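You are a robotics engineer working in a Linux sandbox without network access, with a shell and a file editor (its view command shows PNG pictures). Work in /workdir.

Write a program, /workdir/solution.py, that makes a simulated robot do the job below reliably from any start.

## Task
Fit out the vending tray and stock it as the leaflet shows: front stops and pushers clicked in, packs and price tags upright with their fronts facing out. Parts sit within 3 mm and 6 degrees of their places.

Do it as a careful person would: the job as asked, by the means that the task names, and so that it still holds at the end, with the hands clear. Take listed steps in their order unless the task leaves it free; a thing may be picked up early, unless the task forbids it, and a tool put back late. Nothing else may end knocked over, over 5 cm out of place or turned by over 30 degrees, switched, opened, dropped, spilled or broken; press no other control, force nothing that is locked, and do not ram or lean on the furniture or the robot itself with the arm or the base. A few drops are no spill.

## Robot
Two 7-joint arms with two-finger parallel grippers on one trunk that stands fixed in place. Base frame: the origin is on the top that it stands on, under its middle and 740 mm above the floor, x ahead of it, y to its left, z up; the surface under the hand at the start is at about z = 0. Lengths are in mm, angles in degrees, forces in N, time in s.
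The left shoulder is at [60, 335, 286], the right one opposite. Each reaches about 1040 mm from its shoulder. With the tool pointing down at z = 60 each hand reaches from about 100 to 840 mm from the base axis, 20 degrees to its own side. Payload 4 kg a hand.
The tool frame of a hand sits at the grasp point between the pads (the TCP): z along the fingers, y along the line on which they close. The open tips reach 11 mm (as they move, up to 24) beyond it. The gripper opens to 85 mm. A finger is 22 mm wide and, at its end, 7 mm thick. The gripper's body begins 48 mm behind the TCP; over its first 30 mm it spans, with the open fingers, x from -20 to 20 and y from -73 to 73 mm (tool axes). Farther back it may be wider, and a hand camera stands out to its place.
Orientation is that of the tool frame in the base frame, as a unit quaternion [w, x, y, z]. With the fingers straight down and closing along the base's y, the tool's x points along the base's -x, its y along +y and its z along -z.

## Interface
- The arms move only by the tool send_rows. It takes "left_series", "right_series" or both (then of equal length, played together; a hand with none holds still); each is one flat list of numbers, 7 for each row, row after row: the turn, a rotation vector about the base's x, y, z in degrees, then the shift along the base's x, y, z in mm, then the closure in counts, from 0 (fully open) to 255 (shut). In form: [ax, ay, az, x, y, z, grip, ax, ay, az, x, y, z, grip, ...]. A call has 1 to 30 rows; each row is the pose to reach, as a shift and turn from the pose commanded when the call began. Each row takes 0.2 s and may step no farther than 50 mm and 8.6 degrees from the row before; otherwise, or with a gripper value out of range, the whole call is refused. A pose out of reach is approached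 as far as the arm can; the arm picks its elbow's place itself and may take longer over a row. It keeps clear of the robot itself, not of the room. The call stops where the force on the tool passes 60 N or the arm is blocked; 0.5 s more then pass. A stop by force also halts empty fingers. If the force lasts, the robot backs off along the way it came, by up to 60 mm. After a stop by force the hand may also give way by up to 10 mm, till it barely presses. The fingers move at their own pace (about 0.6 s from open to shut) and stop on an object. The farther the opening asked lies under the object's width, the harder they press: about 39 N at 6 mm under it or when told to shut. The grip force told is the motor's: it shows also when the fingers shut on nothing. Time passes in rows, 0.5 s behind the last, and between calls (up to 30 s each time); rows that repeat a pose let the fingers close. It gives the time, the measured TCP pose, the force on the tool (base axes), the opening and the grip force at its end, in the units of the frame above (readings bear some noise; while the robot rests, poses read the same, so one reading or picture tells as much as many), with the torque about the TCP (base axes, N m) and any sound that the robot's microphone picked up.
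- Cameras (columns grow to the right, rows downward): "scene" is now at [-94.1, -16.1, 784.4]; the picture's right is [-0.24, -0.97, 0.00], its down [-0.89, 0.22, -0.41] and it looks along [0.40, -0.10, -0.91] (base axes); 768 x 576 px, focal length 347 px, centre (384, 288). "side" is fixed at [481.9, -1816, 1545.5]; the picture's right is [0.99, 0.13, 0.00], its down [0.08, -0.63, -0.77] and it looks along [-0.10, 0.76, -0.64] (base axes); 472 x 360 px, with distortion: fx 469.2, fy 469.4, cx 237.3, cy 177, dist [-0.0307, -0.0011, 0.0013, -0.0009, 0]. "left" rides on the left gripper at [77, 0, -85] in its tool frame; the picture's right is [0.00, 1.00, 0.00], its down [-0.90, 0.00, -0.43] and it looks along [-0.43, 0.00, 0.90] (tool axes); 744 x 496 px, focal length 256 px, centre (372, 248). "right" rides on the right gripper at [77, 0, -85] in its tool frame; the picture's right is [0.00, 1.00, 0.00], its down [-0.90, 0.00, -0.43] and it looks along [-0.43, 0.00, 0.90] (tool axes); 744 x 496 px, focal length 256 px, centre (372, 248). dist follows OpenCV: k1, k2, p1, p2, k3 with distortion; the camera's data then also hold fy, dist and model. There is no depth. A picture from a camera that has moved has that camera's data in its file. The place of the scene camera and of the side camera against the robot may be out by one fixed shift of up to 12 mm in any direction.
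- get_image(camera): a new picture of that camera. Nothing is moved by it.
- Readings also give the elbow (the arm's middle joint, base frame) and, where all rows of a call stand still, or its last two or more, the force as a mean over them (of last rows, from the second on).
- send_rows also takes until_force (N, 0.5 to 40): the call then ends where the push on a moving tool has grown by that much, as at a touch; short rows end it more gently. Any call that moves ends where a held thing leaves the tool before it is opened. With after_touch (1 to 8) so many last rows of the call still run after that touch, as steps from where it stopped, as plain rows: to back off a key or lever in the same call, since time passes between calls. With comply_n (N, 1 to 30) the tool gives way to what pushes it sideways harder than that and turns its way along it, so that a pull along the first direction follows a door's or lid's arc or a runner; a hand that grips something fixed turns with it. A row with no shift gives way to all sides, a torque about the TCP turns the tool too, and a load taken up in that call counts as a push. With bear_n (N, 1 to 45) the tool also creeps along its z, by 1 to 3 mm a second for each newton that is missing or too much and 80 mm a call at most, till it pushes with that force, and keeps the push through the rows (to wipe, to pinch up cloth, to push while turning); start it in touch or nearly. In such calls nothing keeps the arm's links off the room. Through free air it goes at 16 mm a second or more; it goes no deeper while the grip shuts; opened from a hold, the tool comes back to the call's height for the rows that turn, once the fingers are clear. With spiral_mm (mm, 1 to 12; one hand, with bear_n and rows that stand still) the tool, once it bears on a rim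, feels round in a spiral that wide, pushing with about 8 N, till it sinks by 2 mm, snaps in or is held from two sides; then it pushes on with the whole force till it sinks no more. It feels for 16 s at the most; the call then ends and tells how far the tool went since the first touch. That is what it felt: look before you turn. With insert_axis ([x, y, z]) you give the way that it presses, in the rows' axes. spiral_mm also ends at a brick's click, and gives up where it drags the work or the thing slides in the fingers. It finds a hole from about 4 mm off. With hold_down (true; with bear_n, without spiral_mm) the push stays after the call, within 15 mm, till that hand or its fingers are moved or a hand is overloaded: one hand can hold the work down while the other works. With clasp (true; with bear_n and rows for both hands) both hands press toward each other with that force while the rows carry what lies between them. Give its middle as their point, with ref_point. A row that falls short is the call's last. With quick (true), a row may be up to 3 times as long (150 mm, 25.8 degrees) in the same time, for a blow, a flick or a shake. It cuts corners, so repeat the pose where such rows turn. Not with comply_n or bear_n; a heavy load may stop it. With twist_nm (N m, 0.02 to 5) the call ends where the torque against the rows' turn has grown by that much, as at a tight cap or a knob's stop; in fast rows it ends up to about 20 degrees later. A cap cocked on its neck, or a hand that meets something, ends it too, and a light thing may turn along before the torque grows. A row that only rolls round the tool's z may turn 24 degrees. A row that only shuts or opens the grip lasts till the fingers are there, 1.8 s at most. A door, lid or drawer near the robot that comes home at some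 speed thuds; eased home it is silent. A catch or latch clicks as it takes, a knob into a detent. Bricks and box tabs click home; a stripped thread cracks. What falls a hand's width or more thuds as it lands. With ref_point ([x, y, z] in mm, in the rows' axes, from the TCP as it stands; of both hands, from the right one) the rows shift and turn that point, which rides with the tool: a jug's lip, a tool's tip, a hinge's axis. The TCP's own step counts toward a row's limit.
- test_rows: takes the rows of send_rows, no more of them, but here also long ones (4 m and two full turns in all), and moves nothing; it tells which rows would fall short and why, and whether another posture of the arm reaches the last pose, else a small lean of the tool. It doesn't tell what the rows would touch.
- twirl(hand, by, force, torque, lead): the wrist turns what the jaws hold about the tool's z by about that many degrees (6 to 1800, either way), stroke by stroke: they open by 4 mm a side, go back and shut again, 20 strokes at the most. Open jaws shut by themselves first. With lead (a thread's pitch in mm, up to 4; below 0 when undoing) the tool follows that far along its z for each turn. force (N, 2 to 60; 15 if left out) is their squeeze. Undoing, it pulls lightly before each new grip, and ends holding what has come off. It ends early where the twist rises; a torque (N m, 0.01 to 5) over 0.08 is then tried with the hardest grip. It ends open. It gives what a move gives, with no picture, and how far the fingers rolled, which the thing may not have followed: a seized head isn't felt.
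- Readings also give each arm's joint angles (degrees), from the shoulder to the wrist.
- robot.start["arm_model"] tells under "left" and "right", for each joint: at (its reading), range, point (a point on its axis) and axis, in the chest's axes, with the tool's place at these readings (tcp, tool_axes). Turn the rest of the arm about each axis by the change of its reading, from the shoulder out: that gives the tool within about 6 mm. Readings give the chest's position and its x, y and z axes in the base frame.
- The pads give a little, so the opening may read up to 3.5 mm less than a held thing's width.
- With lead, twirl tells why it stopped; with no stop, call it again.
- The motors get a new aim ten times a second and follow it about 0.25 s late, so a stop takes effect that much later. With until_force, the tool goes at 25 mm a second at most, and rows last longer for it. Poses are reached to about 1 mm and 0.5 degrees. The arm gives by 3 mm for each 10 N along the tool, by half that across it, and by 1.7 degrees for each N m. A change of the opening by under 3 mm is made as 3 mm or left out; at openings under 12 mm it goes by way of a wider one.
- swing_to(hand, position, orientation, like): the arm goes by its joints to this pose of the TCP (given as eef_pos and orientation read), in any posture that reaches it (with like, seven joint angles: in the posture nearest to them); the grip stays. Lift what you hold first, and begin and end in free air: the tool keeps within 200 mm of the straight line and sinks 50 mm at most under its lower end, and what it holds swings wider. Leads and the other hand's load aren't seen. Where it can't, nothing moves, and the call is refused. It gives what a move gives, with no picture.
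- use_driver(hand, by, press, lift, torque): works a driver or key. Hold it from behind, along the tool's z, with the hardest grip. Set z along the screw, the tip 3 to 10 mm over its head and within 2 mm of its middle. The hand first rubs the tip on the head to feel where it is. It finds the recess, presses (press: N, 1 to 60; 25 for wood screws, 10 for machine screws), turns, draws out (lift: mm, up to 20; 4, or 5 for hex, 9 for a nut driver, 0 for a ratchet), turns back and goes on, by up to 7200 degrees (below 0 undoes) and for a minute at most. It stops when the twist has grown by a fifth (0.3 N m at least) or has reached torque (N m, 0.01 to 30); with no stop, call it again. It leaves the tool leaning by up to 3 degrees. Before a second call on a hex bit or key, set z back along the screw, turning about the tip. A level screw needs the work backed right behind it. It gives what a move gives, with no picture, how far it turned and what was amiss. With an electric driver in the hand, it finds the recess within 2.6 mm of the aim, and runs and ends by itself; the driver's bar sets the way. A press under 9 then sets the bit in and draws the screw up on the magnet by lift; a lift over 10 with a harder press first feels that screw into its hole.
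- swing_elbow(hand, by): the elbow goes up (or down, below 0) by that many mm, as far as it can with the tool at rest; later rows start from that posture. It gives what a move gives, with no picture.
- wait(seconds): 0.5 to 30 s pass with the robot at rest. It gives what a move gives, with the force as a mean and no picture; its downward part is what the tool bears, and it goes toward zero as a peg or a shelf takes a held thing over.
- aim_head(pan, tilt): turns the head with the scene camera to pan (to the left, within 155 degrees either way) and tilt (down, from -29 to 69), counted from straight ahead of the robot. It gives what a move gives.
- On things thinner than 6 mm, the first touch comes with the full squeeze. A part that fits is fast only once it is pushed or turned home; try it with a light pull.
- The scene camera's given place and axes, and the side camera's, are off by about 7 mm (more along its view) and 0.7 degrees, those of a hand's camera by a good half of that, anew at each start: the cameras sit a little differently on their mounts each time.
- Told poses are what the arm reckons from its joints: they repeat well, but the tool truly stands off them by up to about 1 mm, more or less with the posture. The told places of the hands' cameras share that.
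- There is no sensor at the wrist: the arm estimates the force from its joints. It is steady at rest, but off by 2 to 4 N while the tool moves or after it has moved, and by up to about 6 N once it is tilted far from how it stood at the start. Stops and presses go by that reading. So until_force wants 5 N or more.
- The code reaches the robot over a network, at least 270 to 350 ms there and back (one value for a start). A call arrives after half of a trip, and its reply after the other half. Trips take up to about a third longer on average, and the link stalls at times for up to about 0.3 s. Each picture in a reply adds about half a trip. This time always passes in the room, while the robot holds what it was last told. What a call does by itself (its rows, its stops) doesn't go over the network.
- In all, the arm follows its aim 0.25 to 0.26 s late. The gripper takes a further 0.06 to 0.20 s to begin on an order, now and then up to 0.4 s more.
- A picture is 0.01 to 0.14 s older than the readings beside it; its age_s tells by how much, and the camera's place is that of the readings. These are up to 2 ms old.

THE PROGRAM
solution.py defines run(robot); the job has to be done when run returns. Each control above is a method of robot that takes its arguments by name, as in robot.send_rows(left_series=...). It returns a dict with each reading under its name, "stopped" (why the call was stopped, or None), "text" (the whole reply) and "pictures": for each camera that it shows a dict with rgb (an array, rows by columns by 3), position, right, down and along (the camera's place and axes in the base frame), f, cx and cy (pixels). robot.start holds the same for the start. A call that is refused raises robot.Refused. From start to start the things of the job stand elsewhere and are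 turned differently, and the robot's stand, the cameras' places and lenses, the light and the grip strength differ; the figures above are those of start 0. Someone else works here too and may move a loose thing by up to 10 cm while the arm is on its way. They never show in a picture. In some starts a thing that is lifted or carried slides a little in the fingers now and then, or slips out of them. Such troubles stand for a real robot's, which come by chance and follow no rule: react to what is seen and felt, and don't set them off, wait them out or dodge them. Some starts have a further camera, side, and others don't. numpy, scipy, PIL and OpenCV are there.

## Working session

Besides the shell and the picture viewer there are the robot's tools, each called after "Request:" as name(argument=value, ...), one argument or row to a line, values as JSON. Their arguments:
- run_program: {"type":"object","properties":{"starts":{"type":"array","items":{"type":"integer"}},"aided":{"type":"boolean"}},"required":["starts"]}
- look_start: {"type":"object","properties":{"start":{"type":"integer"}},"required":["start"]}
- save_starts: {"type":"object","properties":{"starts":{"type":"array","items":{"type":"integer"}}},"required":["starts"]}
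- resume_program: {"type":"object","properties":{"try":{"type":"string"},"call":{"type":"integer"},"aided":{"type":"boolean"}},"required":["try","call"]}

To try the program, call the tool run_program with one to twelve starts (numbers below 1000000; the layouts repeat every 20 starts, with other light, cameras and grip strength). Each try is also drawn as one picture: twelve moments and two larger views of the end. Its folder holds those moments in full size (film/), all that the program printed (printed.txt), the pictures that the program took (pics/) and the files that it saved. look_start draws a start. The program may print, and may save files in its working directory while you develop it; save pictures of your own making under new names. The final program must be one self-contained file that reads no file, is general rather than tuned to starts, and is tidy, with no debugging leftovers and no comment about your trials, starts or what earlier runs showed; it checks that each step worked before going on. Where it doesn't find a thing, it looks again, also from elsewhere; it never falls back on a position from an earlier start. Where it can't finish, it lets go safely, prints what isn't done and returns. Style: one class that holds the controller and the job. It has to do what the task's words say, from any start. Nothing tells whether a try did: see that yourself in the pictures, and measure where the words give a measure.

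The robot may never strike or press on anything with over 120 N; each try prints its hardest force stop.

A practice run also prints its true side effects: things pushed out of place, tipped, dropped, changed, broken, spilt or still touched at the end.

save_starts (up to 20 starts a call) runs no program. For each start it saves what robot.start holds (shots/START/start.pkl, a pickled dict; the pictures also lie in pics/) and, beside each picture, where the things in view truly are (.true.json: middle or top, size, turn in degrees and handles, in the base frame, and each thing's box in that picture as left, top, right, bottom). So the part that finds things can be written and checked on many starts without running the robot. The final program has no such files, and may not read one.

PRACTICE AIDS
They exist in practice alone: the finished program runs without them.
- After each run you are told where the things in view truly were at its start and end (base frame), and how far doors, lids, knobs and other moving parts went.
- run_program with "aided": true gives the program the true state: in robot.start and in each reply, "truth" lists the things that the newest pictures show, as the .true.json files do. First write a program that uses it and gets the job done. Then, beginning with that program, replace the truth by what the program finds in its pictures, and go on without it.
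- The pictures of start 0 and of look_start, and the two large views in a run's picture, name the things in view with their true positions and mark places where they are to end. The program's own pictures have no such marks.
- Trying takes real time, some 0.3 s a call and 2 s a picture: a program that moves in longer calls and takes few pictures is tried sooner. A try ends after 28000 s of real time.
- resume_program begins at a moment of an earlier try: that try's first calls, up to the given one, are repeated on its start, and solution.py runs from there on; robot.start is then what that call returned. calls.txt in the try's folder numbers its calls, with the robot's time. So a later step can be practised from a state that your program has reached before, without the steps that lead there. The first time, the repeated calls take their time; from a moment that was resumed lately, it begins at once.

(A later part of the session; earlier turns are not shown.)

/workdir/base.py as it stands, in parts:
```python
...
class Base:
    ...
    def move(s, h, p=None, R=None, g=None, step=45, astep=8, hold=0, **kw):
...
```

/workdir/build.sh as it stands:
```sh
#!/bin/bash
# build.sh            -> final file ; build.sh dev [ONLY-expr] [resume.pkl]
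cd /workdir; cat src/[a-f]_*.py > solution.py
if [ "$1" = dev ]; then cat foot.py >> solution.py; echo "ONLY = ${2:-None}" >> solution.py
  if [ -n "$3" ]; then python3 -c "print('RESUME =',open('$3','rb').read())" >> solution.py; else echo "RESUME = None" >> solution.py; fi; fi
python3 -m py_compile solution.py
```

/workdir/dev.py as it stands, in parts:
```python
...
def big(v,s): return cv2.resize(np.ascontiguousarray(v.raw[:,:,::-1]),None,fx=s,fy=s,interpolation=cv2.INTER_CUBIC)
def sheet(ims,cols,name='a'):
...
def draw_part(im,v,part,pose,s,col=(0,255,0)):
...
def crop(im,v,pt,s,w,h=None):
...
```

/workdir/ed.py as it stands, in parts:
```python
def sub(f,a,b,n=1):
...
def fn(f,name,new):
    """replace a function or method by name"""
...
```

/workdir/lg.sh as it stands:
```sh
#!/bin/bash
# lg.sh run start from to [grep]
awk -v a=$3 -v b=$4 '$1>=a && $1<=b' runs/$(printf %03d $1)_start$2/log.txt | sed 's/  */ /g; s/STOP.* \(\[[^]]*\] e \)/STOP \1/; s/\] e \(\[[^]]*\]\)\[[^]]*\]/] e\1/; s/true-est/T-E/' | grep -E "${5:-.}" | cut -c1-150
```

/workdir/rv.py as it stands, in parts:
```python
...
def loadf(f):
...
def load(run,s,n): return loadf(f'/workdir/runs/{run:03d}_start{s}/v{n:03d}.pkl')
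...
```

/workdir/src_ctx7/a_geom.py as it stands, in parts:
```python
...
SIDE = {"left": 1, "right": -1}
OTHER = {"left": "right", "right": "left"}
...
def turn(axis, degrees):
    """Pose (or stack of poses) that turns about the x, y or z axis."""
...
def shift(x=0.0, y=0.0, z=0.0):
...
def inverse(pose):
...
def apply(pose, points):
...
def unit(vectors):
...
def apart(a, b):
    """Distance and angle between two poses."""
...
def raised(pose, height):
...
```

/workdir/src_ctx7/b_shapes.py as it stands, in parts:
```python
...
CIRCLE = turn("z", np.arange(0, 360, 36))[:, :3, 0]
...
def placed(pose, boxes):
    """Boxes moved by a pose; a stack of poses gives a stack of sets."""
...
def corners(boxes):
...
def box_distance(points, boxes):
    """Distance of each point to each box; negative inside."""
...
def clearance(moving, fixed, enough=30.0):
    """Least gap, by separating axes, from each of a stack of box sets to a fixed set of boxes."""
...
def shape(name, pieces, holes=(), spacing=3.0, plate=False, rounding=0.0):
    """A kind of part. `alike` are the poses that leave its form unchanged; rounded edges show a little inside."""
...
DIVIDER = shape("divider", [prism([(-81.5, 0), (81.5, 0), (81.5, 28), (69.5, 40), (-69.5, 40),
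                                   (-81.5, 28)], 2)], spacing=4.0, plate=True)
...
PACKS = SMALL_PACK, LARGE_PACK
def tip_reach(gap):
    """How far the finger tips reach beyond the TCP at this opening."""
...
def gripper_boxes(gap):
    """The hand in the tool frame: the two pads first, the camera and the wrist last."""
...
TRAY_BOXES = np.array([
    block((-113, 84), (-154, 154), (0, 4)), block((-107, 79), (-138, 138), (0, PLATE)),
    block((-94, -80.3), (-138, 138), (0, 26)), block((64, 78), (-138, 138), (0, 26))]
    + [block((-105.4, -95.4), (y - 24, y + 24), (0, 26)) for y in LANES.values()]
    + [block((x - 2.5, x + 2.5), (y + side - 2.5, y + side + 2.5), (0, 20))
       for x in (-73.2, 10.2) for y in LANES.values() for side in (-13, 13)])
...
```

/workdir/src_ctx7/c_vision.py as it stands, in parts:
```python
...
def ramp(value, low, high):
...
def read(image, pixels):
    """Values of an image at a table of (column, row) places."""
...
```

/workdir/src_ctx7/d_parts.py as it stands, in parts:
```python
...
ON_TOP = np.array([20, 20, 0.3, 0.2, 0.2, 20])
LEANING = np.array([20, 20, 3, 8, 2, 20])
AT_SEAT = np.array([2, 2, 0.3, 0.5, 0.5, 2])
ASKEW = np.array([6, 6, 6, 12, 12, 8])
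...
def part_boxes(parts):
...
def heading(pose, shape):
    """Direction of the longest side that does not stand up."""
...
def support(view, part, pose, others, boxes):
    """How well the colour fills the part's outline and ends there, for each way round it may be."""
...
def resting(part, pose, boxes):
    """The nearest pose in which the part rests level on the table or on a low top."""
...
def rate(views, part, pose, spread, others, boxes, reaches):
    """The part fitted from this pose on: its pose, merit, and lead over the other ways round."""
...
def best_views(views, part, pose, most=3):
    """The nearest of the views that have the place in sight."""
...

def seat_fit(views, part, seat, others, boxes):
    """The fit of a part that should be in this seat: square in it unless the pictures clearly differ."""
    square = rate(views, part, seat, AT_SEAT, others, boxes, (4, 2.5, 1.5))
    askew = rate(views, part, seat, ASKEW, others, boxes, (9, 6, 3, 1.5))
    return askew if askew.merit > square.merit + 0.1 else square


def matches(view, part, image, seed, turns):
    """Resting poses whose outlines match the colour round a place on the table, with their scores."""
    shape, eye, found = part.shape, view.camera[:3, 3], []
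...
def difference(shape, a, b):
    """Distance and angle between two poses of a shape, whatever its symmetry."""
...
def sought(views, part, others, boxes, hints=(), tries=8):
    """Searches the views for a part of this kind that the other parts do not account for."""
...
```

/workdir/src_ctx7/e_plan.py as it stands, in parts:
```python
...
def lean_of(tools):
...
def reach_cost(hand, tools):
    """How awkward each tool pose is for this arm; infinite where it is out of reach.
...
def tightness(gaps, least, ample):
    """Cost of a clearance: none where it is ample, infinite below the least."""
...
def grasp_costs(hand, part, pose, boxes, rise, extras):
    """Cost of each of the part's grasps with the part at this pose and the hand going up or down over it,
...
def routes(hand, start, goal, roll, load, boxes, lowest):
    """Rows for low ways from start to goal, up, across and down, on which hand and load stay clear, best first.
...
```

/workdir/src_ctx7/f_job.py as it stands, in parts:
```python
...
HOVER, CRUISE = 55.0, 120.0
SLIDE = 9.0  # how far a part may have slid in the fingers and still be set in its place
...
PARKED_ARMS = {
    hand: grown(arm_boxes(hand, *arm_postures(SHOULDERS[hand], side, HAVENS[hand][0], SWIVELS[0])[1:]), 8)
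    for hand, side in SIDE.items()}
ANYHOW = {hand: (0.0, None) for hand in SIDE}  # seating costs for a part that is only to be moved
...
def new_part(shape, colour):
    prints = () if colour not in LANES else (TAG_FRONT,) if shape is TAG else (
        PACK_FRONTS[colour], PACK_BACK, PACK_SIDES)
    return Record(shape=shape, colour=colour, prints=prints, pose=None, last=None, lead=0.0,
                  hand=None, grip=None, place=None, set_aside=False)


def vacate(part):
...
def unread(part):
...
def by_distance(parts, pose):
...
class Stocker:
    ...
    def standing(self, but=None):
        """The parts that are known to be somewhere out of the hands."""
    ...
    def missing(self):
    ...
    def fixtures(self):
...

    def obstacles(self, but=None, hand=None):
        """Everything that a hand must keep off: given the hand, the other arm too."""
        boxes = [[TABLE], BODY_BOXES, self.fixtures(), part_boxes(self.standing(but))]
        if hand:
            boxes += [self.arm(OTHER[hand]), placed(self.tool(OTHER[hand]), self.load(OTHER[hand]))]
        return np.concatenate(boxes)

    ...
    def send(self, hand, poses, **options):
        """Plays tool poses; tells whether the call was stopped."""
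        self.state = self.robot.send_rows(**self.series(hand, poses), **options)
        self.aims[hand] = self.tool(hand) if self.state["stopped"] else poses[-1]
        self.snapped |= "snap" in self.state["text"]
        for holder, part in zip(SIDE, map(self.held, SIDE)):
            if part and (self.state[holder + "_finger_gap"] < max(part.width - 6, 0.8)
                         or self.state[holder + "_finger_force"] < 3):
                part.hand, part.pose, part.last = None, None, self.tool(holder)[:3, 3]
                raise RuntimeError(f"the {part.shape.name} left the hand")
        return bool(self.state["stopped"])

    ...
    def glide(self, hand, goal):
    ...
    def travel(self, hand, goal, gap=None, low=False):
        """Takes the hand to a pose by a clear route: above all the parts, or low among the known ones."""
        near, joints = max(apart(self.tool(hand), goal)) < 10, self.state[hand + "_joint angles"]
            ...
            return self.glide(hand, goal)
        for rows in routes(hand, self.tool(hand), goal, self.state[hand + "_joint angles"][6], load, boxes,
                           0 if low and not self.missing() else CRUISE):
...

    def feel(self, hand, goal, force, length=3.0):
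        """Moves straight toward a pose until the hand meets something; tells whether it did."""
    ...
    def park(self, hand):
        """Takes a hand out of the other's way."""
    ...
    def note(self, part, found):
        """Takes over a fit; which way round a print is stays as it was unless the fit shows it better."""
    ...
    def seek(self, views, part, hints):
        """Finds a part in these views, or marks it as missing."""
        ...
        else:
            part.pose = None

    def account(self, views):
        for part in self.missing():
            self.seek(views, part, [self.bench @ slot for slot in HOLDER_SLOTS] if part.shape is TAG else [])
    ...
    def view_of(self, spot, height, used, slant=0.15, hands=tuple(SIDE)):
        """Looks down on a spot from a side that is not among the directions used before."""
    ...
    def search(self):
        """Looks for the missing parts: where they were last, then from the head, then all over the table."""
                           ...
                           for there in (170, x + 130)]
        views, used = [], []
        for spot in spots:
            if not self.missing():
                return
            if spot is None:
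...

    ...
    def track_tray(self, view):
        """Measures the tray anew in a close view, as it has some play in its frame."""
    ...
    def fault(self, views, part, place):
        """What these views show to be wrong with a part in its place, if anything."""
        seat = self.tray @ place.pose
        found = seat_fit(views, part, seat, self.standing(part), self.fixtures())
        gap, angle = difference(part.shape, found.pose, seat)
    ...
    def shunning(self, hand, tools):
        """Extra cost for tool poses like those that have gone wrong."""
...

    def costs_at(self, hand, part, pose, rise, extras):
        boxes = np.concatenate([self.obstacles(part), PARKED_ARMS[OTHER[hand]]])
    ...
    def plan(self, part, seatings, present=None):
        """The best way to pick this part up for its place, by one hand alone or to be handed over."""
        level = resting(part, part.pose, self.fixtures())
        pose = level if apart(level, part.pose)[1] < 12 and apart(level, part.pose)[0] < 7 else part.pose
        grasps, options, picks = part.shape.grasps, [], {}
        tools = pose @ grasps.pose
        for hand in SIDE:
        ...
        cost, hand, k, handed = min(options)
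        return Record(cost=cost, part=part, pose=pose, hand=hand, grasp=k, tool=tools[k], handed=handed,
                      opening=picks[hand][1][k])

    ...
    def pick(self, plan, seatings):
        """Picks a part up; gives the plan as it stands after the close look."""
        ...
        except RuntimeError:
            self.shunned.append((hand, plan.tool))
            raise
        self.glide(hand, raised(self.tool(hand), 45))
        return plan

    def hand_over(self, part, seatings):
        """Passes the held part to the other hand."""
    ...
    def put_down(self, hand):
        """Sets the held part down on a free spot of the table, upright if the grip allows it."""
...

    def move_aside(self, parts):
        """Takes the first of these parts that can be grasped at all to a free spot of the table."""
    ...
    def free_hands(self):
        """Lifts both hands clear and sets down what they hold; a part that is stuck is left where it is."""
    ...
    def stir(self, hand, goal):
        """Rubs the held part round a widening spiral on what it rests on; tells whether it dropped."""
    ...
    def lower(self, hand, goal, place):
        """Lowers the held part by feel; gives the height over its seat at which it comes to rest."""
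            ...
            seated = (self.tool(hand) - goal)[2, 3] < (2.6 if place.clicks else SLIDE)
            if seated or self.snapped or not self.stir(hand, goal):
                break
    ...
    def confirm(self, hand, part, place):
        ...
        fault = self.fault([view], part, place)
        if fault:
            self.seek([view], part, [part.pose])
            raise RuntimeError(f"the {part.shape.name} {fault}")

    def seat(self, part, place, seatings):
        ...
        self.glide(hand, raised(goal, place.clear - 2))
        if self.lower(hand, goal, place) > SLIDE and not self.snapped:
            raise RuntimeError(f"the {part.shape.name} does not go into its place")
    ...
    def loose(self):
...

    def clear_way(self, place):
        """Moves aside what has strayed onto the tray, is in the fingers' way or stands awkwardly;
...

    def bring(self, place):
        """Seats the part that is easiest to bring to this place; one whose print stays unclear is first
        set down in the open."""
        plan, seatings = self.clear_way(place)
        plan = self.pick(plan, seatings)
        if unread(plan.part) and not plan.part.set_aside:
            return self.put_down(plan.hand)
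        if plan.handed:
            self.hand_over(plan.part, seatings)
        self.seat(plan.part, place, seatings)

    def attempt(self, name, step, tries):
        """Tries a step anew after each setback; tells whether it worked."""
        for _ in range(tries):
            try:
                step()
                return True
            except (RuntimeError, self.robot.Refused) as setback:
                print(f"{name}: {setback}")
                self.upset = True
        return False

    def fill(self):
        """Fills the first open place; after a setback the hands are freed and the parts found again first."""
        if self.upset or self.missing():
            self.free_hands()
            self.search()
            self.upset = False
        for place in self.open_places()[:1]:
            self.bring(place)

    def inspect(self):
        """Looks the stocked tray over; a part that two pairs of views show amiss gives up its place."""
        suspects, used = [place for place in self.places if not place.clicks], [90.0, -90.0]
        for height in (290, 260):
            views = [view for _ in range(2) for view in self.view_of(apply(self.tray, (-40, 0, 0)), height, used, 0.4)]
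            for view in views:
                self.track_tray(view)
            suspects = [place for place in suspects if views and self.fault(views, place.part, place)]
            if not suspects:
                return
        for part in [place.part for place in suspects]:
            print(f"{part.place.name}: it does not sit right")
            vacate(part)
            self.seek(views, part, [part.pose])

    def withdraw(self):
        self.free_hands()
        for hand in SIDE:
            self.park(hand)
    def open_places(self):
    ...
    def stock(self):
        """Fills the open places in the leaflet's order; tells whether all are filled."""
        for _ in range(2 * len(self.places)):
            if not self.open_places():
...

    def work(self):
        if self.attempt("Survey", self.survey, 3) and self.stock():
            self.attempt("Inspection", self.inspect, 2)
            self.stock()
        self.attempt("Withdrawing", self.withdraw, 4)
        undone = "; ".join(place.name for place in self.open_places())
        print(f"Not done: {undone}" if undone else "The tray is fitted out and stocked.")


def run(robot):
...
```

```bash
cd /workdir; ./lg.sh 16 48 1156 1200 'FIT|look|tray'; cat ps.py | head -40; python3 - <<'E'
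import glob,re
for f in sorted(glob.glob('runs/01[2-6]_start*/log.txt')):
    cur=''
    for l in open(f):
        if '== fill' in l: cur=l.split("['")[-1][:22]
        if 'STIR' in l and 'pack' in cur: print(f.split('/')[1],cur,re.sub(' +',' ',l.strip()))
E
```

```text
1156.6 look 89 right call 590 [ 76 32 24 90 -14 61 -48]
1156.6 tray [0.2 0.1 0. ][ 0. 0. -0.1] 
1156.6 FIT red large pack m0.80 sh0.95 L4 [ 0.1 -0.2 0. ] 0.4 
1159.0 look 90 right call 593 [ 71 28 25 91 -13 64 -43]
1165.4 look 91 right call 596 [ 49 23 -19 99 9 59 109]
1165.4 tray [-0.3 0. 0. ][0. 0. 0.] 
1165.4 tray [0. 0. 0.][0. 0. 0.] same
1165.4 FIT white divider m0.78 sh0.63 L0 [ 0.4 0.5 -0. ] 0.1 
1165.4 FIT white divider m0.58 sh0.71 L0 [0.5 0.3 0. ] 0.0 
1165.4 FIT white divider m0.72 sh0.70 L0 [ 0. -0.2 0. ] 0.1 
1165.4 FIT white divider m0.75 sh0.63 L0 [-0.1 0.2 0. ] 0.1 
1165.4 FIT purple price tag m0.86 sh0.74 L3 [ 0.4 -0.6 -0. ] 0.1 
1165.4 FIT red price tag m0.85 sh0.74 L3 [ 0.1 -0.1 0. ] 0.0 
1165.4 FIT teal price tag m0.85 sh0.80 L3 [ 0.5 0.3 -0. ] 0.0 
1165.4 FIT purple small pack m0.80 sh0.79 L2 [ 0.4 -0. -0. ] 0.1 
1165.4 FIT purple small pack m0.75 sh0.87 L2 [-0.2 -0.1 -0. ] 0.2 
1165.4 FIT teal small pack m0.72 sh0.80 L1 [-1.2 1.8 -0. ] 0.2 
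1165.4 FIT teal small pack m0.76 sh0.86 L5 [-0.5 0.9 -0. ] 0.1 
1165.4 FIT red large pack m0.83 sh0.96 L11 [-0.3 -0.1 0. ] 0.3 
1168.0 look 92 right call 599 [ 50 26 -16 100 9 55 110]
1172.1 look 93 right call 602 [64 29 6 93 -3 58 33]
1172.1 tray [0. 0. 0.][0. 0. 0.] same
1172.1 tray [-0. -0.2 0. ][ 0. 0. -0.] 
1172.1 FIT teal small pack m0.76 sh0.37 L1 [-1.1 0.7 -0. ] 0.2 
import sys,glob,re
run=int(sys.argv[1]); pat=sys.argv[2]
for f in sorted(glob.glob(f'runs/{run:03d}_start*/log.txt')):
    held=low=stir=''; 
    for l in open(f):
        l=re.sub(' +',' ',l).replace('[ ','[').strip()
        if 'HELD' in l: held=l.split('HELD')[1].replace('true-est',''); hand=l.split()[3][0]; stir=''; fresh=True
        if ' STIR' in l: stir+='S'
        if ' LOW' in l: low=l.split('LOW')[1]
        if ' FIT' in l and pat in l and held:
            print(f.split('_start')[1][:2],hand,held,'|',stir,low,'|',l.split('FIT')[1].replace(' small pack','').replace('true-est','T')); held=''
013_start23 purple small pack at x 1037.4 STIR False [-0.2 -0.8 6. ] -> [ 0.3 -0.1 5.8] 18s
013_start37 purple small pack at x 979.9 STIR True [ 0.3 0.7 38.9] -> [-1.7 -0.2 36.5] 3s
013_start4 red large pack at x -3 1110.5 STIR True [ 0.2 -0.1 5.5] -> [1.1 4.6 3.8] 17s
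016_start48 teal small pack at x - 948.3 STIR True [ 0.1 0.8 26.7] -> [ 2.6 -0.7 25.2] 10s
016_start48 teal small pack at x - 965.0 STIR True [ 3. -0.8 24.8] -> [ 5. -2.6 23.3] 15s
016_start48 teal small pack at x - 981.9 STIR True [ 5.9 -2.6 22.4] -> [ 7.9 -4.2 20.9] 15s
016_start48 teal small pack at x - 1000.7 STIR False [ 8.4 -4.3 20.5] -> [ 7.8 -4.1 20.1] 17s
016_start48 teal small pack at x - 1062.7 STIR False [-0.1 -0.1 73.5] -> [-0.1 -0.1 73.3] 18s
```

```bash
cd /workdir; export OMP_NUM_THREADS=1; cat > t11.py <<'E'
from rv import *
def insp(run,s):
    L=open(f'runs/{run:03d}_start{s}/log.txt').read().split('- inspect')[1]
    import re; return [int(n) for n in re.findall(r'look (\d+)',L)]
if __name__=='__main__':
  run,s=map(int,sys.argv[1:3]); ns=insp(run,s)
  for n in ns:
    J,v,T=load(run,s,n); J.track_tray(v); print('view',n,v.camera[:3,3].round(),J.tray[:2,3].round(1))
    for pl in J.places[10:]:
        p=pl.part; seat=J.tray@pl.pose; txt=''
        for d in ((0,0),(0,3),(0,-3),(3,0),(-3,0)):
            f=rate([v],p,shift(*d)@seat,AT_SEAT,J.standing(p),J.fixtures(),(4,2.5,1.5)); txt+=f' | m{f.merit:.2f} '+str(apply(f.pose-seat,p.shape.middle)[:2].round(1))
        print('  ',pl.name[:26].ljust(26),f'sh{f.share:.2f}',txt)
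E
python3 t11.py 16 48; python3 rv.py 16 48 90r 91r 92r 93r
```

```text
view 90 [413.  48. 293.] [335.3  50.7]
   purple price tag at x -100 sh0.54  | m0.81 [ 0.8 -0.6] | m0.76 [0.8 3. ] | m0.84 [ 0.9 -2.4] | m0.80 [ 1.2 -0.5] | m0.79 [ 0.4 -0.7]
   red price tag at x -100, y sh0.00  | m0.00 [0. 0.] | m0.00 [0. 3.] | m0.00 [ 0. -3.] | m0.00 [3. 0.] | m0.00 [-3.  0.]
   teal price tag at x -100,  sh0.57  | m0.83 [1.1 0.7] | m0.82 [1.1 2.3] | m0.76 [ 1.1 -2.5] | m0.64 [3.1 0.5] | m0.80 [0.6 0.7]
   purple small pack at x -22 sh0.81  | m0.70 [ 0.7 -0.2] | m0.67 [0.7 0.3] | m0.69 [ 0.7 -0.6] | m0.69 [ 1.1 -0.2] | m0.66 [-0.3 -0.1]
   purple small pack at x -49 sh0.53  | m0.81 [ 0.2 -0.1] | m0.80 [0.1 0.6] | m0.77 [ 0.2 -0.7] | m0.67 [ 3.2 -0. ] | m0.77 [-0.6 -0.1]
   teal small pack at x -22,  sh0.81  | m0.63 [-1.2  2.4] | m0.67 [-1.2  3.2] | m0.47 [-1.1 -3.1] | m0.57 [-0.3  2.4] | m0.65 [-1.7  2.4]
   teal small pack at x -49,  sh0.55  | m0.81 [-0.4  0.7] | m0.78 [-0.4  1.4] | m0.74 [-0.4 -0.4] | m0.71 [2.1 0.6] | m0.81 [-0.9  0.7]
   red large pack at x -36, y sh0.94  | m0.82 [ 0.  -0.1] | m0.81 [0.1 0.4] | m0.81 [ 0.1 -0.6] | m0.81 [ 0.5 -0.1] | m0.82 [-0.3 -0.1]
view 91 [177.  54. 292.] [335.6  50.7]
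   purple price tag at x -100 sh0.77  | m0.83 [-0.2 -0.5] | m0.73 [0.  1.6] | m0.79 [-0.2 -1.5] | m0.51 [2.4 0.1] | m0.81 [-0.4 -0.5]
   red price tag at x -100, y sh0.74  | m0.85 [-0.  -0.1] | m0.76 [0. 2.] | m0.82 [ 0.  -1.5] | m0.57 [ 2.9 -0.2] | m0.83 [-0.2 -0.1]
   teal price tag at x -100,  sh0.74  | m0.82 [0. 0.] | m0.74 [-0.   1.9] | m0.75 [ 0.1 -1.5] | m0.50 [ 2.7 -0.2] | m0.79 [-0.2  0.1]
   purple small pack at x -22 sh0.44  | m0.89 [-0.2  0.1] | m0.85 [-0.2  0.8] | m0.85 [-0.2 -0.6] | m0.87 [0.2 0.1] | m0.70 [-3.3 -0.1]
   purple small pack at x -49 sh0.85  | m0.68 [-0.8 -0.2] | m0.65 [-0.7  0.4] | m0.67 [-0.8 -0.7] | m0.63 [0.9 0.1] | m0.66 [-1.9 -0.3]
   teal small pack at x -22,  sh0.44  | m0.78 [-1.8  1.2] | m0.84 [-1.8  3.7] | m0.64 [-1.8 -3. ] | m0.73 [-1.2  1.2] | m0.69 [-3.5  1.2]
   teal small pack at x -49,  sh0.86  | m0.70 [-1.   1.3] | m0.71 [-1.   1.9] | m0.58 [-1.  -0.6] | m0.66 [-0.2  1.2] | m0.72 [-1.3  1.3]
   red large pack at x -36, y sh0.96  | m0.83 [-0.8 -0.1] | m0.82 [-0.8  0.3] | m0.82 [-0.8 -0.5] | m0.82 [-0.3 -0.1] | m0.82 [-1.3 -0.1]
view 92 [190.  55. 263.] [335.3  50.7]
   purple price tag at x -100 sh0.82  | m0.84 [ 0.3 -0.7] | m0.75 [0.5 2.1] | m0.80 [ 0.2 -1.7] | m0.52 [ 3.1 -0.1] | m0.78 [-0.3 -0.7]
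   red price tag at x -100, y sh0.77  | m0.89 [ 0.6 -0.2] | m0.81 [0.6 1. ] | m0.86 [ 0.7 -1.1] | m0.55 [ 3.2 -0.3] | m0.85 [ 0.4 -0.2]
   teal price tag at x -100,  sh0.82  | m0.82 [0.4 0. ] | m0.74 [0.3 1.4] | m0.77 [ 0.5 -1.2] | m0.51 [ 3.2 -0.1] | m0.79 [0. 0.]
   purple small pack at x -22 sh0.37  | m0.87 [ 0.1 -0. ] | m0.82 [0.1 1. ] | m0.84 [ 0.  -0.6] | m0.86 [0.4 0. ] | m0.71 [-2.8 -0.2]
   purple small pack at x -49 sh0.86  | m0.66 [-0.5 -0.3] | m0.64 [-0.7  0.3] | m0.65 [-0.5 -0.7] | m0.63 [ 0.9 -0.1] | m0.64 [-1.7 -0.3]
   teal small pack at x -22,  sh0.35  | m0.79 [-1.5  0.5] | m0.84 [-1.5  3.4] | m0.70 [-1.4 -2.6] | m0.46 [3.1 0.6] | m0.69 [-3.6  0.6]
   teal small pack at x -49,  sh0.86  | m0.71 [-0.8  0.6] | m0.69 [-0.8  1.3] | m0.68 [-0.8  0.1] | m0.65 [0.1 0.5] | m0.71 [-1.2  0.6]
   red large pack at x -36, y sh0.96  | m0.81 [-0.4 -0.3] | m0.79 [-0.5  0.1] | m0.80 [-0.4 -0.6] | m0.79 [-0.  -0.3] | m0.77 [-1.  -0.2]
view 93 [298. 157. 262.] [335.2  50.5]
   purple price tag at x -100 sh0.78  | m0.84 [ 0.1 -0.4] | m0.76 [0.2 1.2] | m0.81 [ 0.1 -1.4] | m0.83 [ 0.3 -0.3] | m0.84 [-0.  -0.4]
   red price tag at x -100, y sh0.77  | m0.81 [ 0.3 -0.4] | m0.73 [0.4 2.1] | m0.78 [ 0.2 -1.5] | m0.79 [ 0.6 -0.3] | m0.80 [-0.  -0.5]
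   teal price tag at x -100,  sh0.75  | m0.77 [0.4 0.3] | m0.69 [0.4 2.1] | m0.68 [ 0.3 -2.2] | m0.79 [0.7 0.2] | m0.74 [0.  0.2]
   purple small pack at x -22 sh1.00  | m0.57 [0.1 0. ] | m0.58 [0.1 0.4] | m0.53 [ 0.  -3.6] | m0.54 [ 0.7 -0. ] | m0.58 [-0.3  0. ]
   purple small pack at x -49 sh1.00  | m0.62 [ 0.3 -0.2] | m0.61 [0.3 0.2] | m0.56 [ 0.4 -3.6] | m0.61 [ 0.8 -0.2] | m0.59 [-0.1 -0.2]
   teal small pack at x -22,  sh0.29  | m0.60 [-1.1  0.4] | m0.78 [-1.1  3.6] | m0.55 [-1.1 -3. ] | m0.33 [1.5 0.4] | m0.62 [-1.8  0.4]
   teal small pack at x -49,  sh0.29  | m0.76 [-0.3  1.1] | m0.77 [-0.3  2.1] | m0.62 [-0.3 -3. ] | m0.68 [0.6 1.1] | m0.74 [-0.8  1.1]
   red large pack at x -36, y sh0.92  | m0.81 [0.  0.3] | m0.78 [0. 1.] | m0.81 [ 0.  -0.2] | m0.81 [0.4 0.3] | m0.80 [-0.4  0.3]
```

View /workdir/pics/a.png

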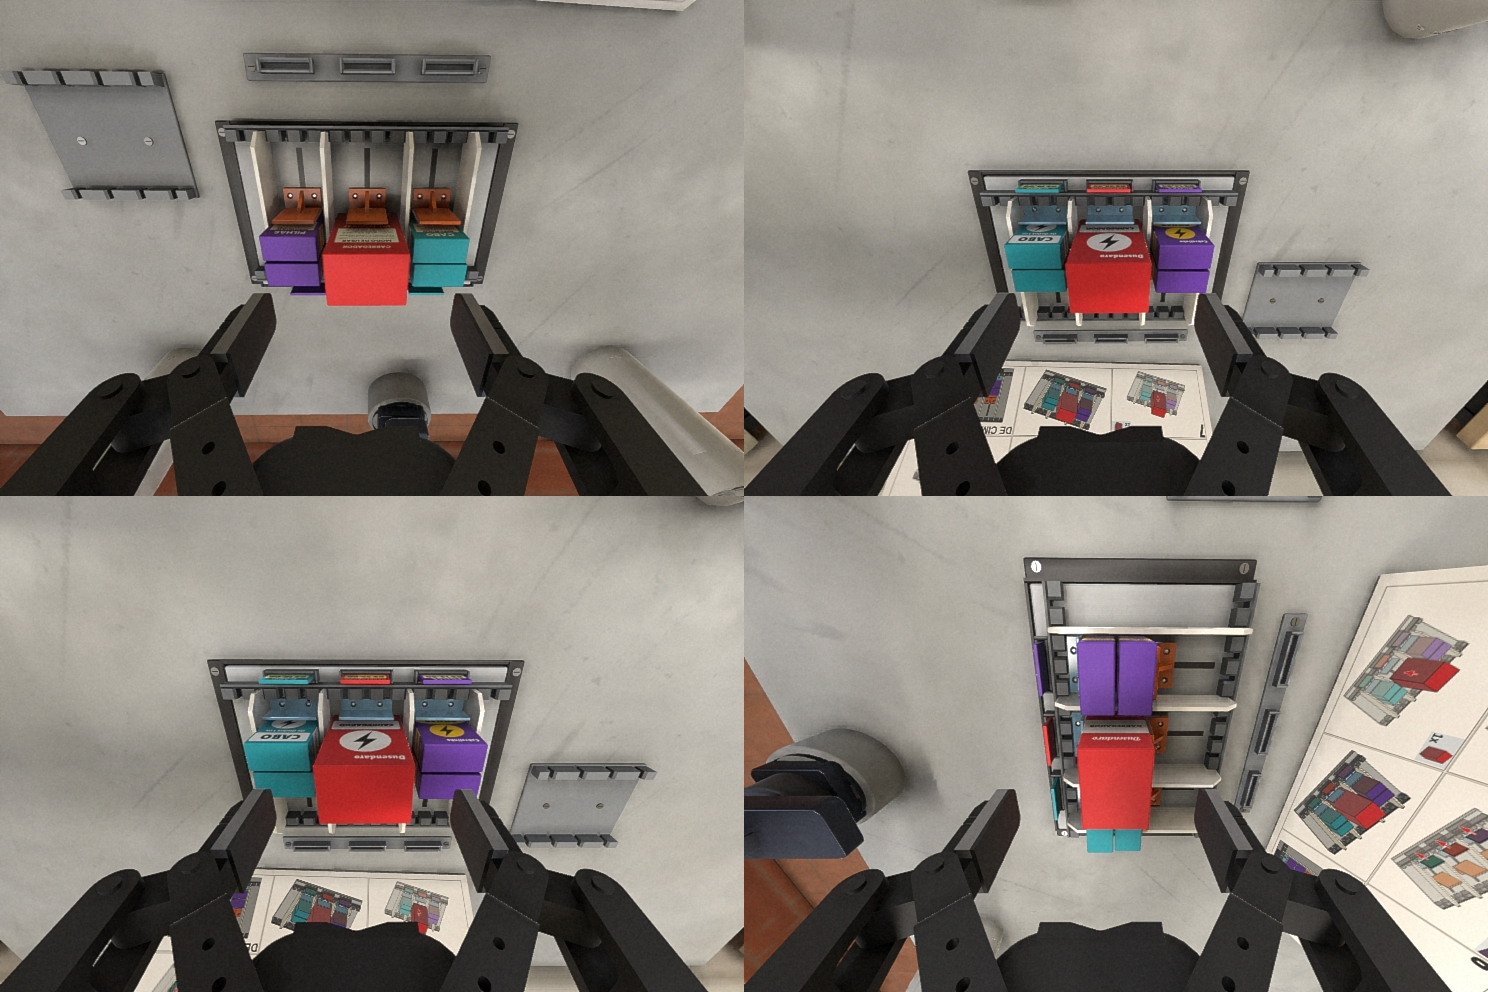

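```bash
cd /workdir; python3 - <<'E'
from ed import *
# --- vision
fn('d','judge','''
def propped(part, pose, eye, props):
    """Poses that look like this one from the eye, level or tipped, with the part lying on or against the props."""
    middle = apply(pose, part.shape.middle)
    frame = shift(*middle) @ turn("z", heading(pose, part.shape))
    slides = np.array([shift(*way * unit(eye - middle)) for way in np.arange(-12.0, 110.0, 2.0)])
    for tip in [np.eye(4), *turn("x", (-45, -30, -15, 15, 30, 45)), *turn("y", (-45, -30, -15, 15, 30, 45))]:
        poses = slides @ frame @ tip @ inverse(frame) @ pose
        own = placed(poses, part.shape.boxes)
        gaps = clearance(own, props, 6.0)
        free = np.minimum(gaps, corners(own)[..., 2].min((1, 2))) > -1.5
        yield from poses[1:][free[1:] & ~free[:-1] & (gaps[1:] < 5)]


def fit_propped(views, part, poses, trials, others, boxes):
    """Fits of a fallen part that may lie on other things; those that float or sink into them lose merit."""
    props = np.concatenate([boxes, part_boxes(others)])
    starts = [pose for trial in trials for pose in propped(part, trial.pose, views[0].camera[:3, 3], props)]
    starts.sort(key=lambda pose: -support(views[0], part, pose, others, boxes).scores.max())
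    fits = [rate(views, part, pose, ASKEW, others, boxes, (7, 5, 3, 1.5)) for pose in poses[:1] + starts[:8]]
    for fit in fits:
        own = placed(fit.pose, part.shape.boxes)
        gap = clearance(own, props)
        fit.merit -= 0.03 + 0.2 * max(ramp(abs(gap), 2.5, 8), ramp(corners(own)[..., 2].min(), -2, -7))
    for trial in trials:
        trial.merit -= 0.2 * ramp(clearance(placed(trial.pose, part.shape.boxes), props), -2.5, -8)
    return fits


def judge(views, part, poses, others, boxes):
    """The best fit from any of these poses: level unless the pictures clearly show a lean."""
    views = best_views(views, part, poses[0]) or views[:1]

    def level(pose):
        return rate(views, part, resting(part, pose, boxes), ON_TOP, others, boxes, (6, 3, 1.5))

    trials = [level(pose) for pose in poses]
    first, best = trials[0], max(trials, key=lambda trial: trial.merit + 0.03 * (trial is trials[0]))
    if best.merit < (0.1 if part.fallen else 0.3):
        return best
    if part.shape is DIVIDER:
        best = max([best] + [level(best.pose @ shift(x)) for x in (-12, -6, 6, 12)], key=lambda trial: trial.merit)
    starts = [best.pose]
    if first.merit > 0.3 and difference(part.shape, first.pose, best.pose)[1] > 15:
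        starts.append(first.pose)
    fits = [best] + [rate(views, part, pose, LEANING, others, boxes, (5, 4, 2.5, 1.5)) for pose in starts]
    for fit in fits[1:]:
        fit.merit -= 0.07
    if part.fallen:
        fits += fit_propped(views, part, poses, fits + [trial for trial in trials if trial is not best], others, boxes)
    return max(fits, key=lambda fit: fit.merit)
''')
fn('d','seat_fit','''
def seat_fit(views, part, seat, others, boxes):
    """The fit of a part that should be in this seat: square in it unless the pictures clearly differ."""
    offsets = [(0, 0), (2.5, 0), (-2.5, 0), (0, 2.5), (0, -2.5)][:5 if part.shape in PACKS else 1]
    fits = [rate(views, part, seat @ shift(*offset), AT_SEAT, others, boxes, (4, 2.5, 1.5)) for offset in offsets]
    square = max(fits, key=lambda fit: fit.merit + 0.02 * (fit is fits[0]))
    askew = rate(views, part, seat, ASKEW, others, boxes, (9, 6, 3, 1.5))
    return askew if askew.merit > square.merit + 0.1 else square
''')
# --- job
sub('f','hand=None, grip=None, place=None, set_aside=False)','hand=None, grip=None, place=None, set_aside=False, fallen=False, misses=0)')
fn('f','standing','''
    def standing(self, *but):
        """The parts that are known to be somewhere out of the hands."""
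        return [part for part in self.parts
                if part.pose is not None and not part.hand and all(part is not other for other in but)]
''')
sub('f','def obstacles(self, but=None, hand=None):','def obstacles(self, *but, hand=None):')
sub('f','part_boxes(self.standing(but))]','part_boxes(self.standing(*but))]')
sub('f','''part.hand, part.pose, part.last = None, None, self.tool(holder)[:3, 3]''','''part.hand, part.pose, part.last, part.fallen = None, None, self.tool(holder)[:3, 3], True''')
sub('f','for rows in routes(hand, self.tool(hand), goal,','for rows in routes(hand, self.aims[hand], goal,')
sub('f','''        else:
            part.pose = None

    def account''','''        else:
            part.pose, part.fallen = None, part.fallen or part.pose is not None

    def account''')
fn('f','costs_at','''
    def costs_at(self, hand, part, pose, rise, extras, gone=()):
        boxes = np.concatenate([self.obstacles(part, *gone), PARKED_ARMS[OTHER[hand]]])
        cost, opening = grasp_costs(hand, part, pose, boxes, rise, extras)
        return cost + self.shunning(hand, pose @ part.shape.grasps.pose), opening

    def blockers(self, part, pose):
        """The fewest movable parts that have to go before a hand can hold this part at this pose, tallest first."""
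        def possible(gone):
            return any(np.isfinite(self.costs_at(hand, part, pose, HOVER, (8,), gone)[0]).any() for hand in SIDE)

        near = [other for other in by_distance(self.standing(part), pose)
                if apart(other.pose, pose)[0] < 220 and not (other.place and other.place.clicks)]
        for spared in near[::-1] if possible(near) else ():
            fewer = [other for other in near if other is not spared]
            near = fewer if possible(fewer) else near
        return sorted(near if possible(near) else [], key=lambda other: -apply(other.pose, other.shape.points)[:, 2].max())

    def bearing(self, part):
        """The pose to grasp a part at: level if it leans only a little."""
        level = resting(part, part.pose, self.fixtures())
        gap, angle = apart(level, part.pose)
        return level if gap < 7 and angle < 12 else part.pose
''')
sub('f','''        level = resting(part, part.pose, self.fixtures())
        pose = level if apart(level, part.pose)[1] < 12 and apart(level, part.pose)[0] < 7 else part.pose
        grasps, options, picks = part.shape.grasps, [], {}
''','''        pose, grasps, options, picks = self.bearing(part), part.shape.grasps, [], {}
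''')
sub('f','''        return Record(cost=cost, part=part, pose=pose, hand=hand, grasp=k, tool=tools[k], handed=handed,
                      opening=picks[hand][1][k])''','''        return Record(cost=cost if part.misses < 3 else np.inf, part=part, pose=pose, hand=hand, grasp=k,
                      tool=tools[k], handed=handed, opening=picks[hand][1][k])''')
sub('f','''            self.shunned.append((hand, plan.tool))
            raise
''','''            self.shunned.append((hand, plan.tool))
            plan.part.misses += 1
            raise
        plan.part.misses, plan.part.fallen = 0, False
''')
fn('f','move_aside','''
    def drag(self, part):
        """Draws a part that cannot be grasped away from what lies round it, with the shut fingers on its top."""
        own, boxes = placed(part.pose, part.shape.boxes), self.obstacles(part)
        low, high = corners(own)[..., 2].min(), corners(own)[..., 2].max()
        spot = apply(part.pose, part.shape.middle)
        tools = np.array([shift(*spot[:2], high) @ turn("z", yaw) @ turn("y", 180 + lean) @ shift(z=-tip_reach(0))
                          for yaw in range(0, 360, 30) for lean in (0, -25, 25)])
        beside, options = boxes[corners(boxes)[..., 2].max(1) > low + 3], []
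        for length, way, hand in itertools.product((12, 25, 45), CIRCLE, SIDE):
            path = np.array([shift(*share * length * way) for share in np.linspace(0, 1, 5)])
            room = clearance(placed(path, own), beside)
            if room.min() > min(room[0], 0) - 1:
                hands = placed(path[::2, None] @ tools, gripper_boxes(0))
                gaps = clearance(hands, np.concatenate([boxes, PARKED_ARMS[OTHER[hand]]]), 8.0).min(0)
                cost = (reach_cost(hand, path[::4, None] @ tools).mean(0) + tightness(gaps, 0.8, 6)
                        + lean_of(tools) / 25 - room[-1] / 5 + self.shunning(hand, tools))
                options.append(Record(cost=cost.min(), hand=hand, tool=tools[cost.argmin()], move=path[-1]))
        best = min(options, key=lambda option: option.cost, default=None)
        if not best or np.isinf(best.cost):
            raise RuntimeError(f"the {part.shape.name} can neither be grasped nor drawn clear")
        hand = best.hand
        self.park(OTHER[hand])
        self.travel(hand, raised(best.tool, 30), 0.0)
        self.feel(hand, shift(z=low - high) @ best.tool, 7, 2.0)
        self.feel(hand, shift(z=-2.5) @ best.move @ self.aims[hand], 18)
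        self.glide(hand, raised(self.tool(hand), 50))
        self.shunned.append((hand, best.tool))
        part.pose, part.last, part.fallen, part.misses = None, spot + best.move[:3, 3], True, 0

    def move_aside(self, part):
        """Takes a part to a free spot of the table, or else first what keeps the fingers from it."""
        blocker = part
        for _ in range(4):
            plan = self.plan(blocker, ANYHOW)
            if np.isfinite(plan.cost):
                vacate(blocker)
                return self.put_down(self.pick(plan, ANYHOW).hand)
            blocker = (self.blockers(blocker, plan.pose) or [blocker])[0]
        vacate(part)
        return self.drag(part)
''')
sub('f','''            if seated or self.snapped or not self.stir(hand, goal):''','''            if seated or self.snapped or place.shape in PACKS or not self.stir(hand, goal):''')
sub('f','''        if self.lower(hand, goal, place) > SLIDE and not self.snapped:''','''        if self.lower(hand, goal, place) > SLIDE + 4 * place.clicks and not self.snapped:''')
sub('f','''        if fault:
            self.seek([view], part, [part.pose])''','''        if fault:
            part.fallen = True
            self.seek([view], part, [part.pose])''')
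fn('f','clear_way','')
fn('f','bring','''
    def bring(self, place):
        """Seats the part that is easiest to bring to this place, unless something has to be moved aside first:
        what has strayed onto the tray, is in the fingers' way, stands awkwardly or does not show its print."""
        strays = [part for part in self.loose() if box_distance(
            apply(part.pose, part.shape.middle) * (1, 1, 0), placed(self.tray, TRAY_BOXES[1:2])) < 1]
        if strays:
            return self.move_aside(strays[0])
        parts = [part for part in self.loose() if (part.shape, part.colour) == (place.shape, place.colour)]
        if not parts:
            raise RuntimeError(f"no {place.colour} {place.shape.name} is to be found")
        seatings = self.seatings(parts[0], place)
        if all(np.isinf(costs).all() for costs, _ in seatings.values()):
            seat = self.tray @ place.pose
            return self.move_aside((self.blockers(parts[0], seat) or by_distance(self.loose(), seat))[0])
        plan = min((self.plan(part, seatings) for part in parts), key=lambda plan: plan.cost)
        if plan.cost >= (np.inf if plan.part.set_aside else self.plan(plan.part, ANYHOW).cost + 7.5):
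            return self.move_aside(plan.part)
        plan = self.pick(plan, seatings)
        if unread(plan.part) and not plan.part.set_aside:
            return self.put_down(plan.hand)
        if plan.handed:
            self.hand_over(plan.part, seatings)
        return self.seat(plan.part, place, seatings)
''')
fn('f','fill','''
    def fill(self):
        """Works on the first open place; after a setback the hands are freed and the parts found again first."""
        if self.upset or self.missing():
            self.free_hands()
            self.search()
            if any(place.part and place.shape in PACKS for place in self.places):
                self.inspect()
            self.upset = False
        for place in self.open_places()[:1]:
            self.bring(place)
''')
fn('f','inspect','''
    def inspect(self):
        """Looks the tray over; a part that two pairs of views show amiss gives up its place."""
        suspects = [place for place in self.places if place.part and not place.clicks]
        for height in (290, 260):
            used = [90.0, -90.0]
            views = [view for _ in range(2) for view in self.view_of(apply(self.tray, (-40, 0, 0)), height, used, 0.4)]
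            for view in views:
                self.track_tray(view)
            suspects = [place for place in suspects if views and self.fault(views, place.part, place)]
            if not suspects:
                return
        for part in [place.part for place in suspects]:
            print(f"{part.place.name}: it does not sit right")
            vacate(part)
            part.fallen = True
            self.seek(views, part, [part.pose])
''')
sub('f','for _ in range(2 * len(self.places)):','for _ in range(4 * len(self.places)):')
fn('f','work','''
    def work(self):
        for _ in range(3 if self.attempt("Survey", self.survey, 3) else 0):
            if not self.stock() or not self.attempt("Inspection", self.inspect, 2) or not self.open_places():
                break
        self.attempt("Withdrawing", self.withdraw, 4)
        undone = "; ".join(place.name for place in self.open_places())
        print(f"Not done: {undone}" if undone else "The tray is fitted out and stocked.")
''')
E
./build.sh dev; grep -n "standing(\|obstacles(" src/f_job.py | cut -c1-160
```

```text
78:    def standing(self, *but):
99:    def obstacles(self, *but, hand=None):
101:        boxes = [[TABLE], BODY_BOXES, self.fixtures(), part_boxes(self.standing(*but))]
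160:        load, boxes = self.load(hand), self.obstacles(hand=hand)
266:        found = sought(views, part, self.standing(part), self.fixtures(), hints)
278:        for part in sorted(self.standing(), key=lambda part: part is not focus):
285:                    found = judge([view], part, [part.pose], self.standing(part), self.fixtures())
298:        boxes = np.concatenate([self.obstacles(), *PARKED_ARMS.values()])
344:        boxes = np.concatenate([part_boxes(self.standing()), self.fixtures(), *held])
355:        found = seat_fit(views, part, seat, self.standing(part), self.fixtures())
374:        boxes = np.concatenate([self.obstacles(part, *gone), PARKED_ARMS[OTHER[hand]]])
383:        near = [other for other in by_distance(self.standing(part), pose)
416:                extra, pose = meeting_place(giver, first, grasps.pose[which[k]], spots, self.obstacles(part))
547:        boxes = self.obstacles(hand=hand)[1:]
558:        own, boxes = placed(part.pose, part.shape.boxes), self.obstacles(part)
681:        return [part for part in self.standing() if not part.place]
```

```bash
cd /workdir; export OMP_NUM_THREADS=1; python3 - <<'E'
from ed import *
sub('f','''part.hand, part.pose, part.last, part.fallen = None, None, self.tool(holder)[:3, 3], True''','''part.hand, part.pose, part.last = None, None, self.tool(holder)[:3, 3]''')
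sub('f','''part.pose, part.fallen = None, part.fallen or part.pose is not None''','''part.pose = None''')
sub('f','''part.pose, part.last, part.fallen, part.misses = None, spot + best.move[:3, 3], True, 0''','''part.pose, part.last, part.misses = None, spot + best.move[:3, 3], 0''')
sub('f','''        views, used = [], []
        for spot in spots:''','''        views, used = [], []
        for part in self.missing():
            part.fallen = True
        for spot in spots:''')
E
cat > t12.py <<'E'
# re-judge pack confirmations and inspections of recorded runs
from rv import *
import re
for a in sys.argv[1:]:
  for f in sorted(glob.glob(f'runs/{a}/log.txt')):
    d=f[:-7]; L=open(f).read().split('\n'); out=d[5:-1]; looks=[]; ins=False; done=False
    for i,l in enumerate(L):
        if ' look ' in l: looks.append(int(l.split()[2]))
        if '- inspect' in l: ins=True
        if 'FIT' in l and 'pack' in l and not (ins and done):
            ns=looks[-2:] if ins else looks[-1:]; JV=[loadf(f'{d}v{n:03d}.pkl') for n in ns]; J=JV[-1][0]; V=[x[1] for x in JV]
            for v in V: J.track_tray(v)
            if ins: PL=[(pl,pl.part) for pl in J.places[13:]]; done=True; out+=' || '
            else:
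                pl=J.open_places()[0]; seat=J.tray@pl.pose; PL=[(pl,by_distance(J.loose(),seat)[0])]
            for pl,p in PL:
                seat=J.tray@pl.pose; ft=seat_fit(V,p,seat,J.standing(p),J.fixtures()); g,an=difference(p.shape,ft.pose,seat)
                out+=f' {g:.1f}'+('*%s'%apply(ft.pose-seat,p.shape.middle).round(1) if g>2 or an>4 else '')
    print(out,flush=True)
E
(python3 t12.py '013_start*' > /tmp/o1.txt 2>&1 &); python3 t12.py '016_start*'; sleep 10; cat /tmp/o1.txt
```

```text
016_start40 0.3 0.5 0.7 0.4 0.8 ||  0.3 1.0 0.4 0.3 0.6
016_start41 0.5 3.2*[0.1 0.3 3.2] 0.5 0.5 0.2 0.3 ||  0.7 0.4 0.3 0.2 0.7
016_start42
016_start43 0.4 0.6 1.0 0.6 0.8 ||  0.1 0.6 0.5 0.1 0.5
016_start46 0.4 0.9 0.6 2.0 0.3 ||  0.6 0.3 0.3 1.0 0.5
016_start47 0.3 1.0 0.6 1.4 0.7 ||  0.5 0.6 0.3 1.5 0.7
016_start48 0.4 0.4 0.5 1.9 0.3 ||  0.4 0.2 3.5*[-1.2  3.3 -0. ] 1.0 0.3
016_start49
016_start50 1.1 1.3 0.7 0.2 0.5 ||  1.2 0.7 0.9 1.0 0.5
016_start52 0.6 0.3 0.5 0.9 1.5 ||  0.7 0.5 0.6 0.6 0.8
016_start55 0.7 0.7 1.1 0.6 0.3 ||  0.4 0.1 0.4 0.6 0.0
016_start57 0.7 0.6 1.4 0.8 0.5 ||  0.9 0.7 1.3 0.3 1.3
013_start2 0.6 1.1 0.9 1.1 0.7 ||  1.0 0.9 0.5 0.5 0.3
013_start20 0.2 0.6 0.8 1.2 0.6 ||  0.2 0.8 0.1 0.8 0.5
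013_start23 0.8 0.9 1.0 0.5 0.2 ||  1.6 0.9 0.6 0.3 0.2
013_start25 0.3 0.3 1.2 1.4 0.9 ||  0.3 0.8 1.0 1.1 0.7
013_start26 0.9 0.5 1.8 1.0 1.0 ||  0.6 0.6 0.7 0.5 0.5
013_start28
013_start30
013_start32 1.1
013_start33 0.1 0.6 1.2 0.5 0.2 ||  0.2 0.8 0.3 0.3 0.4
013_start34 0.3 0.8 1.2 0.6 0.3 ||  0.1 1.1 0.6 0.3 1.0
013_start37 0.4 2.5*[-2.  -1.6  0. ] 0.6 0.4 0.4 0.2 ||  0.3 0.8 0.2 0.4 0.9
013_start4 1.1 0.5 0.9 1.1 4.1*[-0.2  4.1  0. ] 0.7 ||  1.2 0.8 1.0 1.4 0.5
```

```bash
cd /workdir; export OMP_NUM_THREADS=1; cat > t13.py <<'E'
# re-seek fallen parts in recorded views:  run start n colour shape
from rv import *
ims=[]
for a in sys.argv[1:]:
    run,s,n,name=a.split(':'); J,v,T=load(int(run),int(s),int(n))
    c=[p for p in J.parts if name in p.colour+' '+p.shape.name and not p.place and not p.hand]
    p=([p for p in c if p.pose is None] or sorted(c,key=lambda p:np.linalg.norm(p.pose[:2,3]-v.camera[:2,3])))[0]
    p.fallen=True; t0=time.time(); f=sought([v],p,J.standing(p),J.fixtures(),[] if p.pose is None else [p.pose])
    if not f.merit: print(a,'none'); continue
    mid=apply(f.pose,p.shape.middle); m=[(t['centre']-mid,t['tilt']) for t in T or [] if np.linalg.norm(mid-t['centre'])<25 and np.allclose(sorted(t['size']),sorted(p.shape.size),atol=1.1)]
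    J.note(p,f); dt=time.time()-t0; pl=J.plan(p,ANYHOW)
    print(a,f'm{f.merit:.2f}',mid.round(1),'tilt %.0f'%np.degrees(np.arccos(f.pose[2,2])),m,f'{dt:.1f}s','plan %.1f'%pl.cost,'lean %.0f'%lean_of(pl.tool),p.shape.grasps.width[pl.grasp],flush=True)
    z=int(np.clip(round(420/(p.shape.size.max()*1.5*256/np.linalg.norm(v.camera[:3,3]-mid))),1,8)); im=big(v,z); draw_part(im,v,p,f.pose,z); ims.append(crop(im,v,mid,z,420))
sheet(ims,3)
E
grep -h -B3 "note orange pusher \[419.7" runs/013_start33/log.txt | grep look; grep -B3 "note white divider \[353.5 257.4" runs/016_start50/log.txt | grep look;  grep -B3 "note white divider \[357.6" runs/016_start41/log.txt | grep look; grep -B3 "note white divider \[343.3" runs/015_start28/log.txt | grep look;  ./lg.sh 16 48 872 886 look
```

```text
 546.0 look 47 left call 226 [ 19  15 -10 108   3  57  90]
 288.6 look 28 left call 128 [ -32   54 -101  111   52   86   99]
 322.1 look 30 left call 132 [ 46  15  -7 107   2  58 -53]
 204.2 look 20 left call 86 [  3  45 -78  95  45  78  92]
 874.7 look 76 left call 454 [ 10 56 -92 95 56 89 75]
 881.7 look 77 left call 457 [ 42 60 -60 66 51 94 4]
 885.5 look 78 left call 460 [ 42 64 -57 70 54 87 2]
```

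```bash
cd /workdir; export OMP_NUM_THREADS=1; python3 t13.py 16:49:44:pusher 16:49:50:pusher 13:33:47:pusher 16:50:28:divider 16:41:30:divider 15:28:20:divider "16:48:76:teal small" "16:48:77:teal small" "16:48:78:teal small"
```

```text
16:49:44:pusher m0.70 [366.6 290.3  14.9] tilt 105 [] 0.9s plan 1.5 lean 30 40.0
16:49:50:pusher m0.71 [368.9 292.8  25.5] tilt 95 [] 0.9s plan 1.4 lean 10 40.0
13:33:47:pusher m0.77 [416. 246.  29.] tilt 76 [(array([-1.03, -0.02,  1.03]), 74)] 0.7s plan 0.4 lean 1 4.0
16:50:28:divider m0.92 [353.9 254.8  20.3] tilt 85 [] 0.5s plan 1.9 lean 5 40
16:41:30:divider m0.92 [353.8 123.4  24.1] tilt 91 [] 0.8s plan 1.8 lean 8 40
15:28:20:divider m0.93 [343.6  38.1  23.6] tilt 90 [(array([-0.59, -0.13, -1.63]), 87)] 0.7s plan 1.4 lean 3 40
16:48:76:teal small m0.80 [ 311.  -144.8   12.5] tilt 90 [] 1.2s plan 0.1 lean 0 50.0
16:48:77:teal small m0.78 [ 310.4 -144.6   16.4] tilt 94 [] 0.6s plan 0.0 lean 0 50.0
16:48:78:teal small m0.68 [ 310.7 -143.3   15.9] tilt 89 [] 0.5s plan 0.0 lean 0 50.0
```

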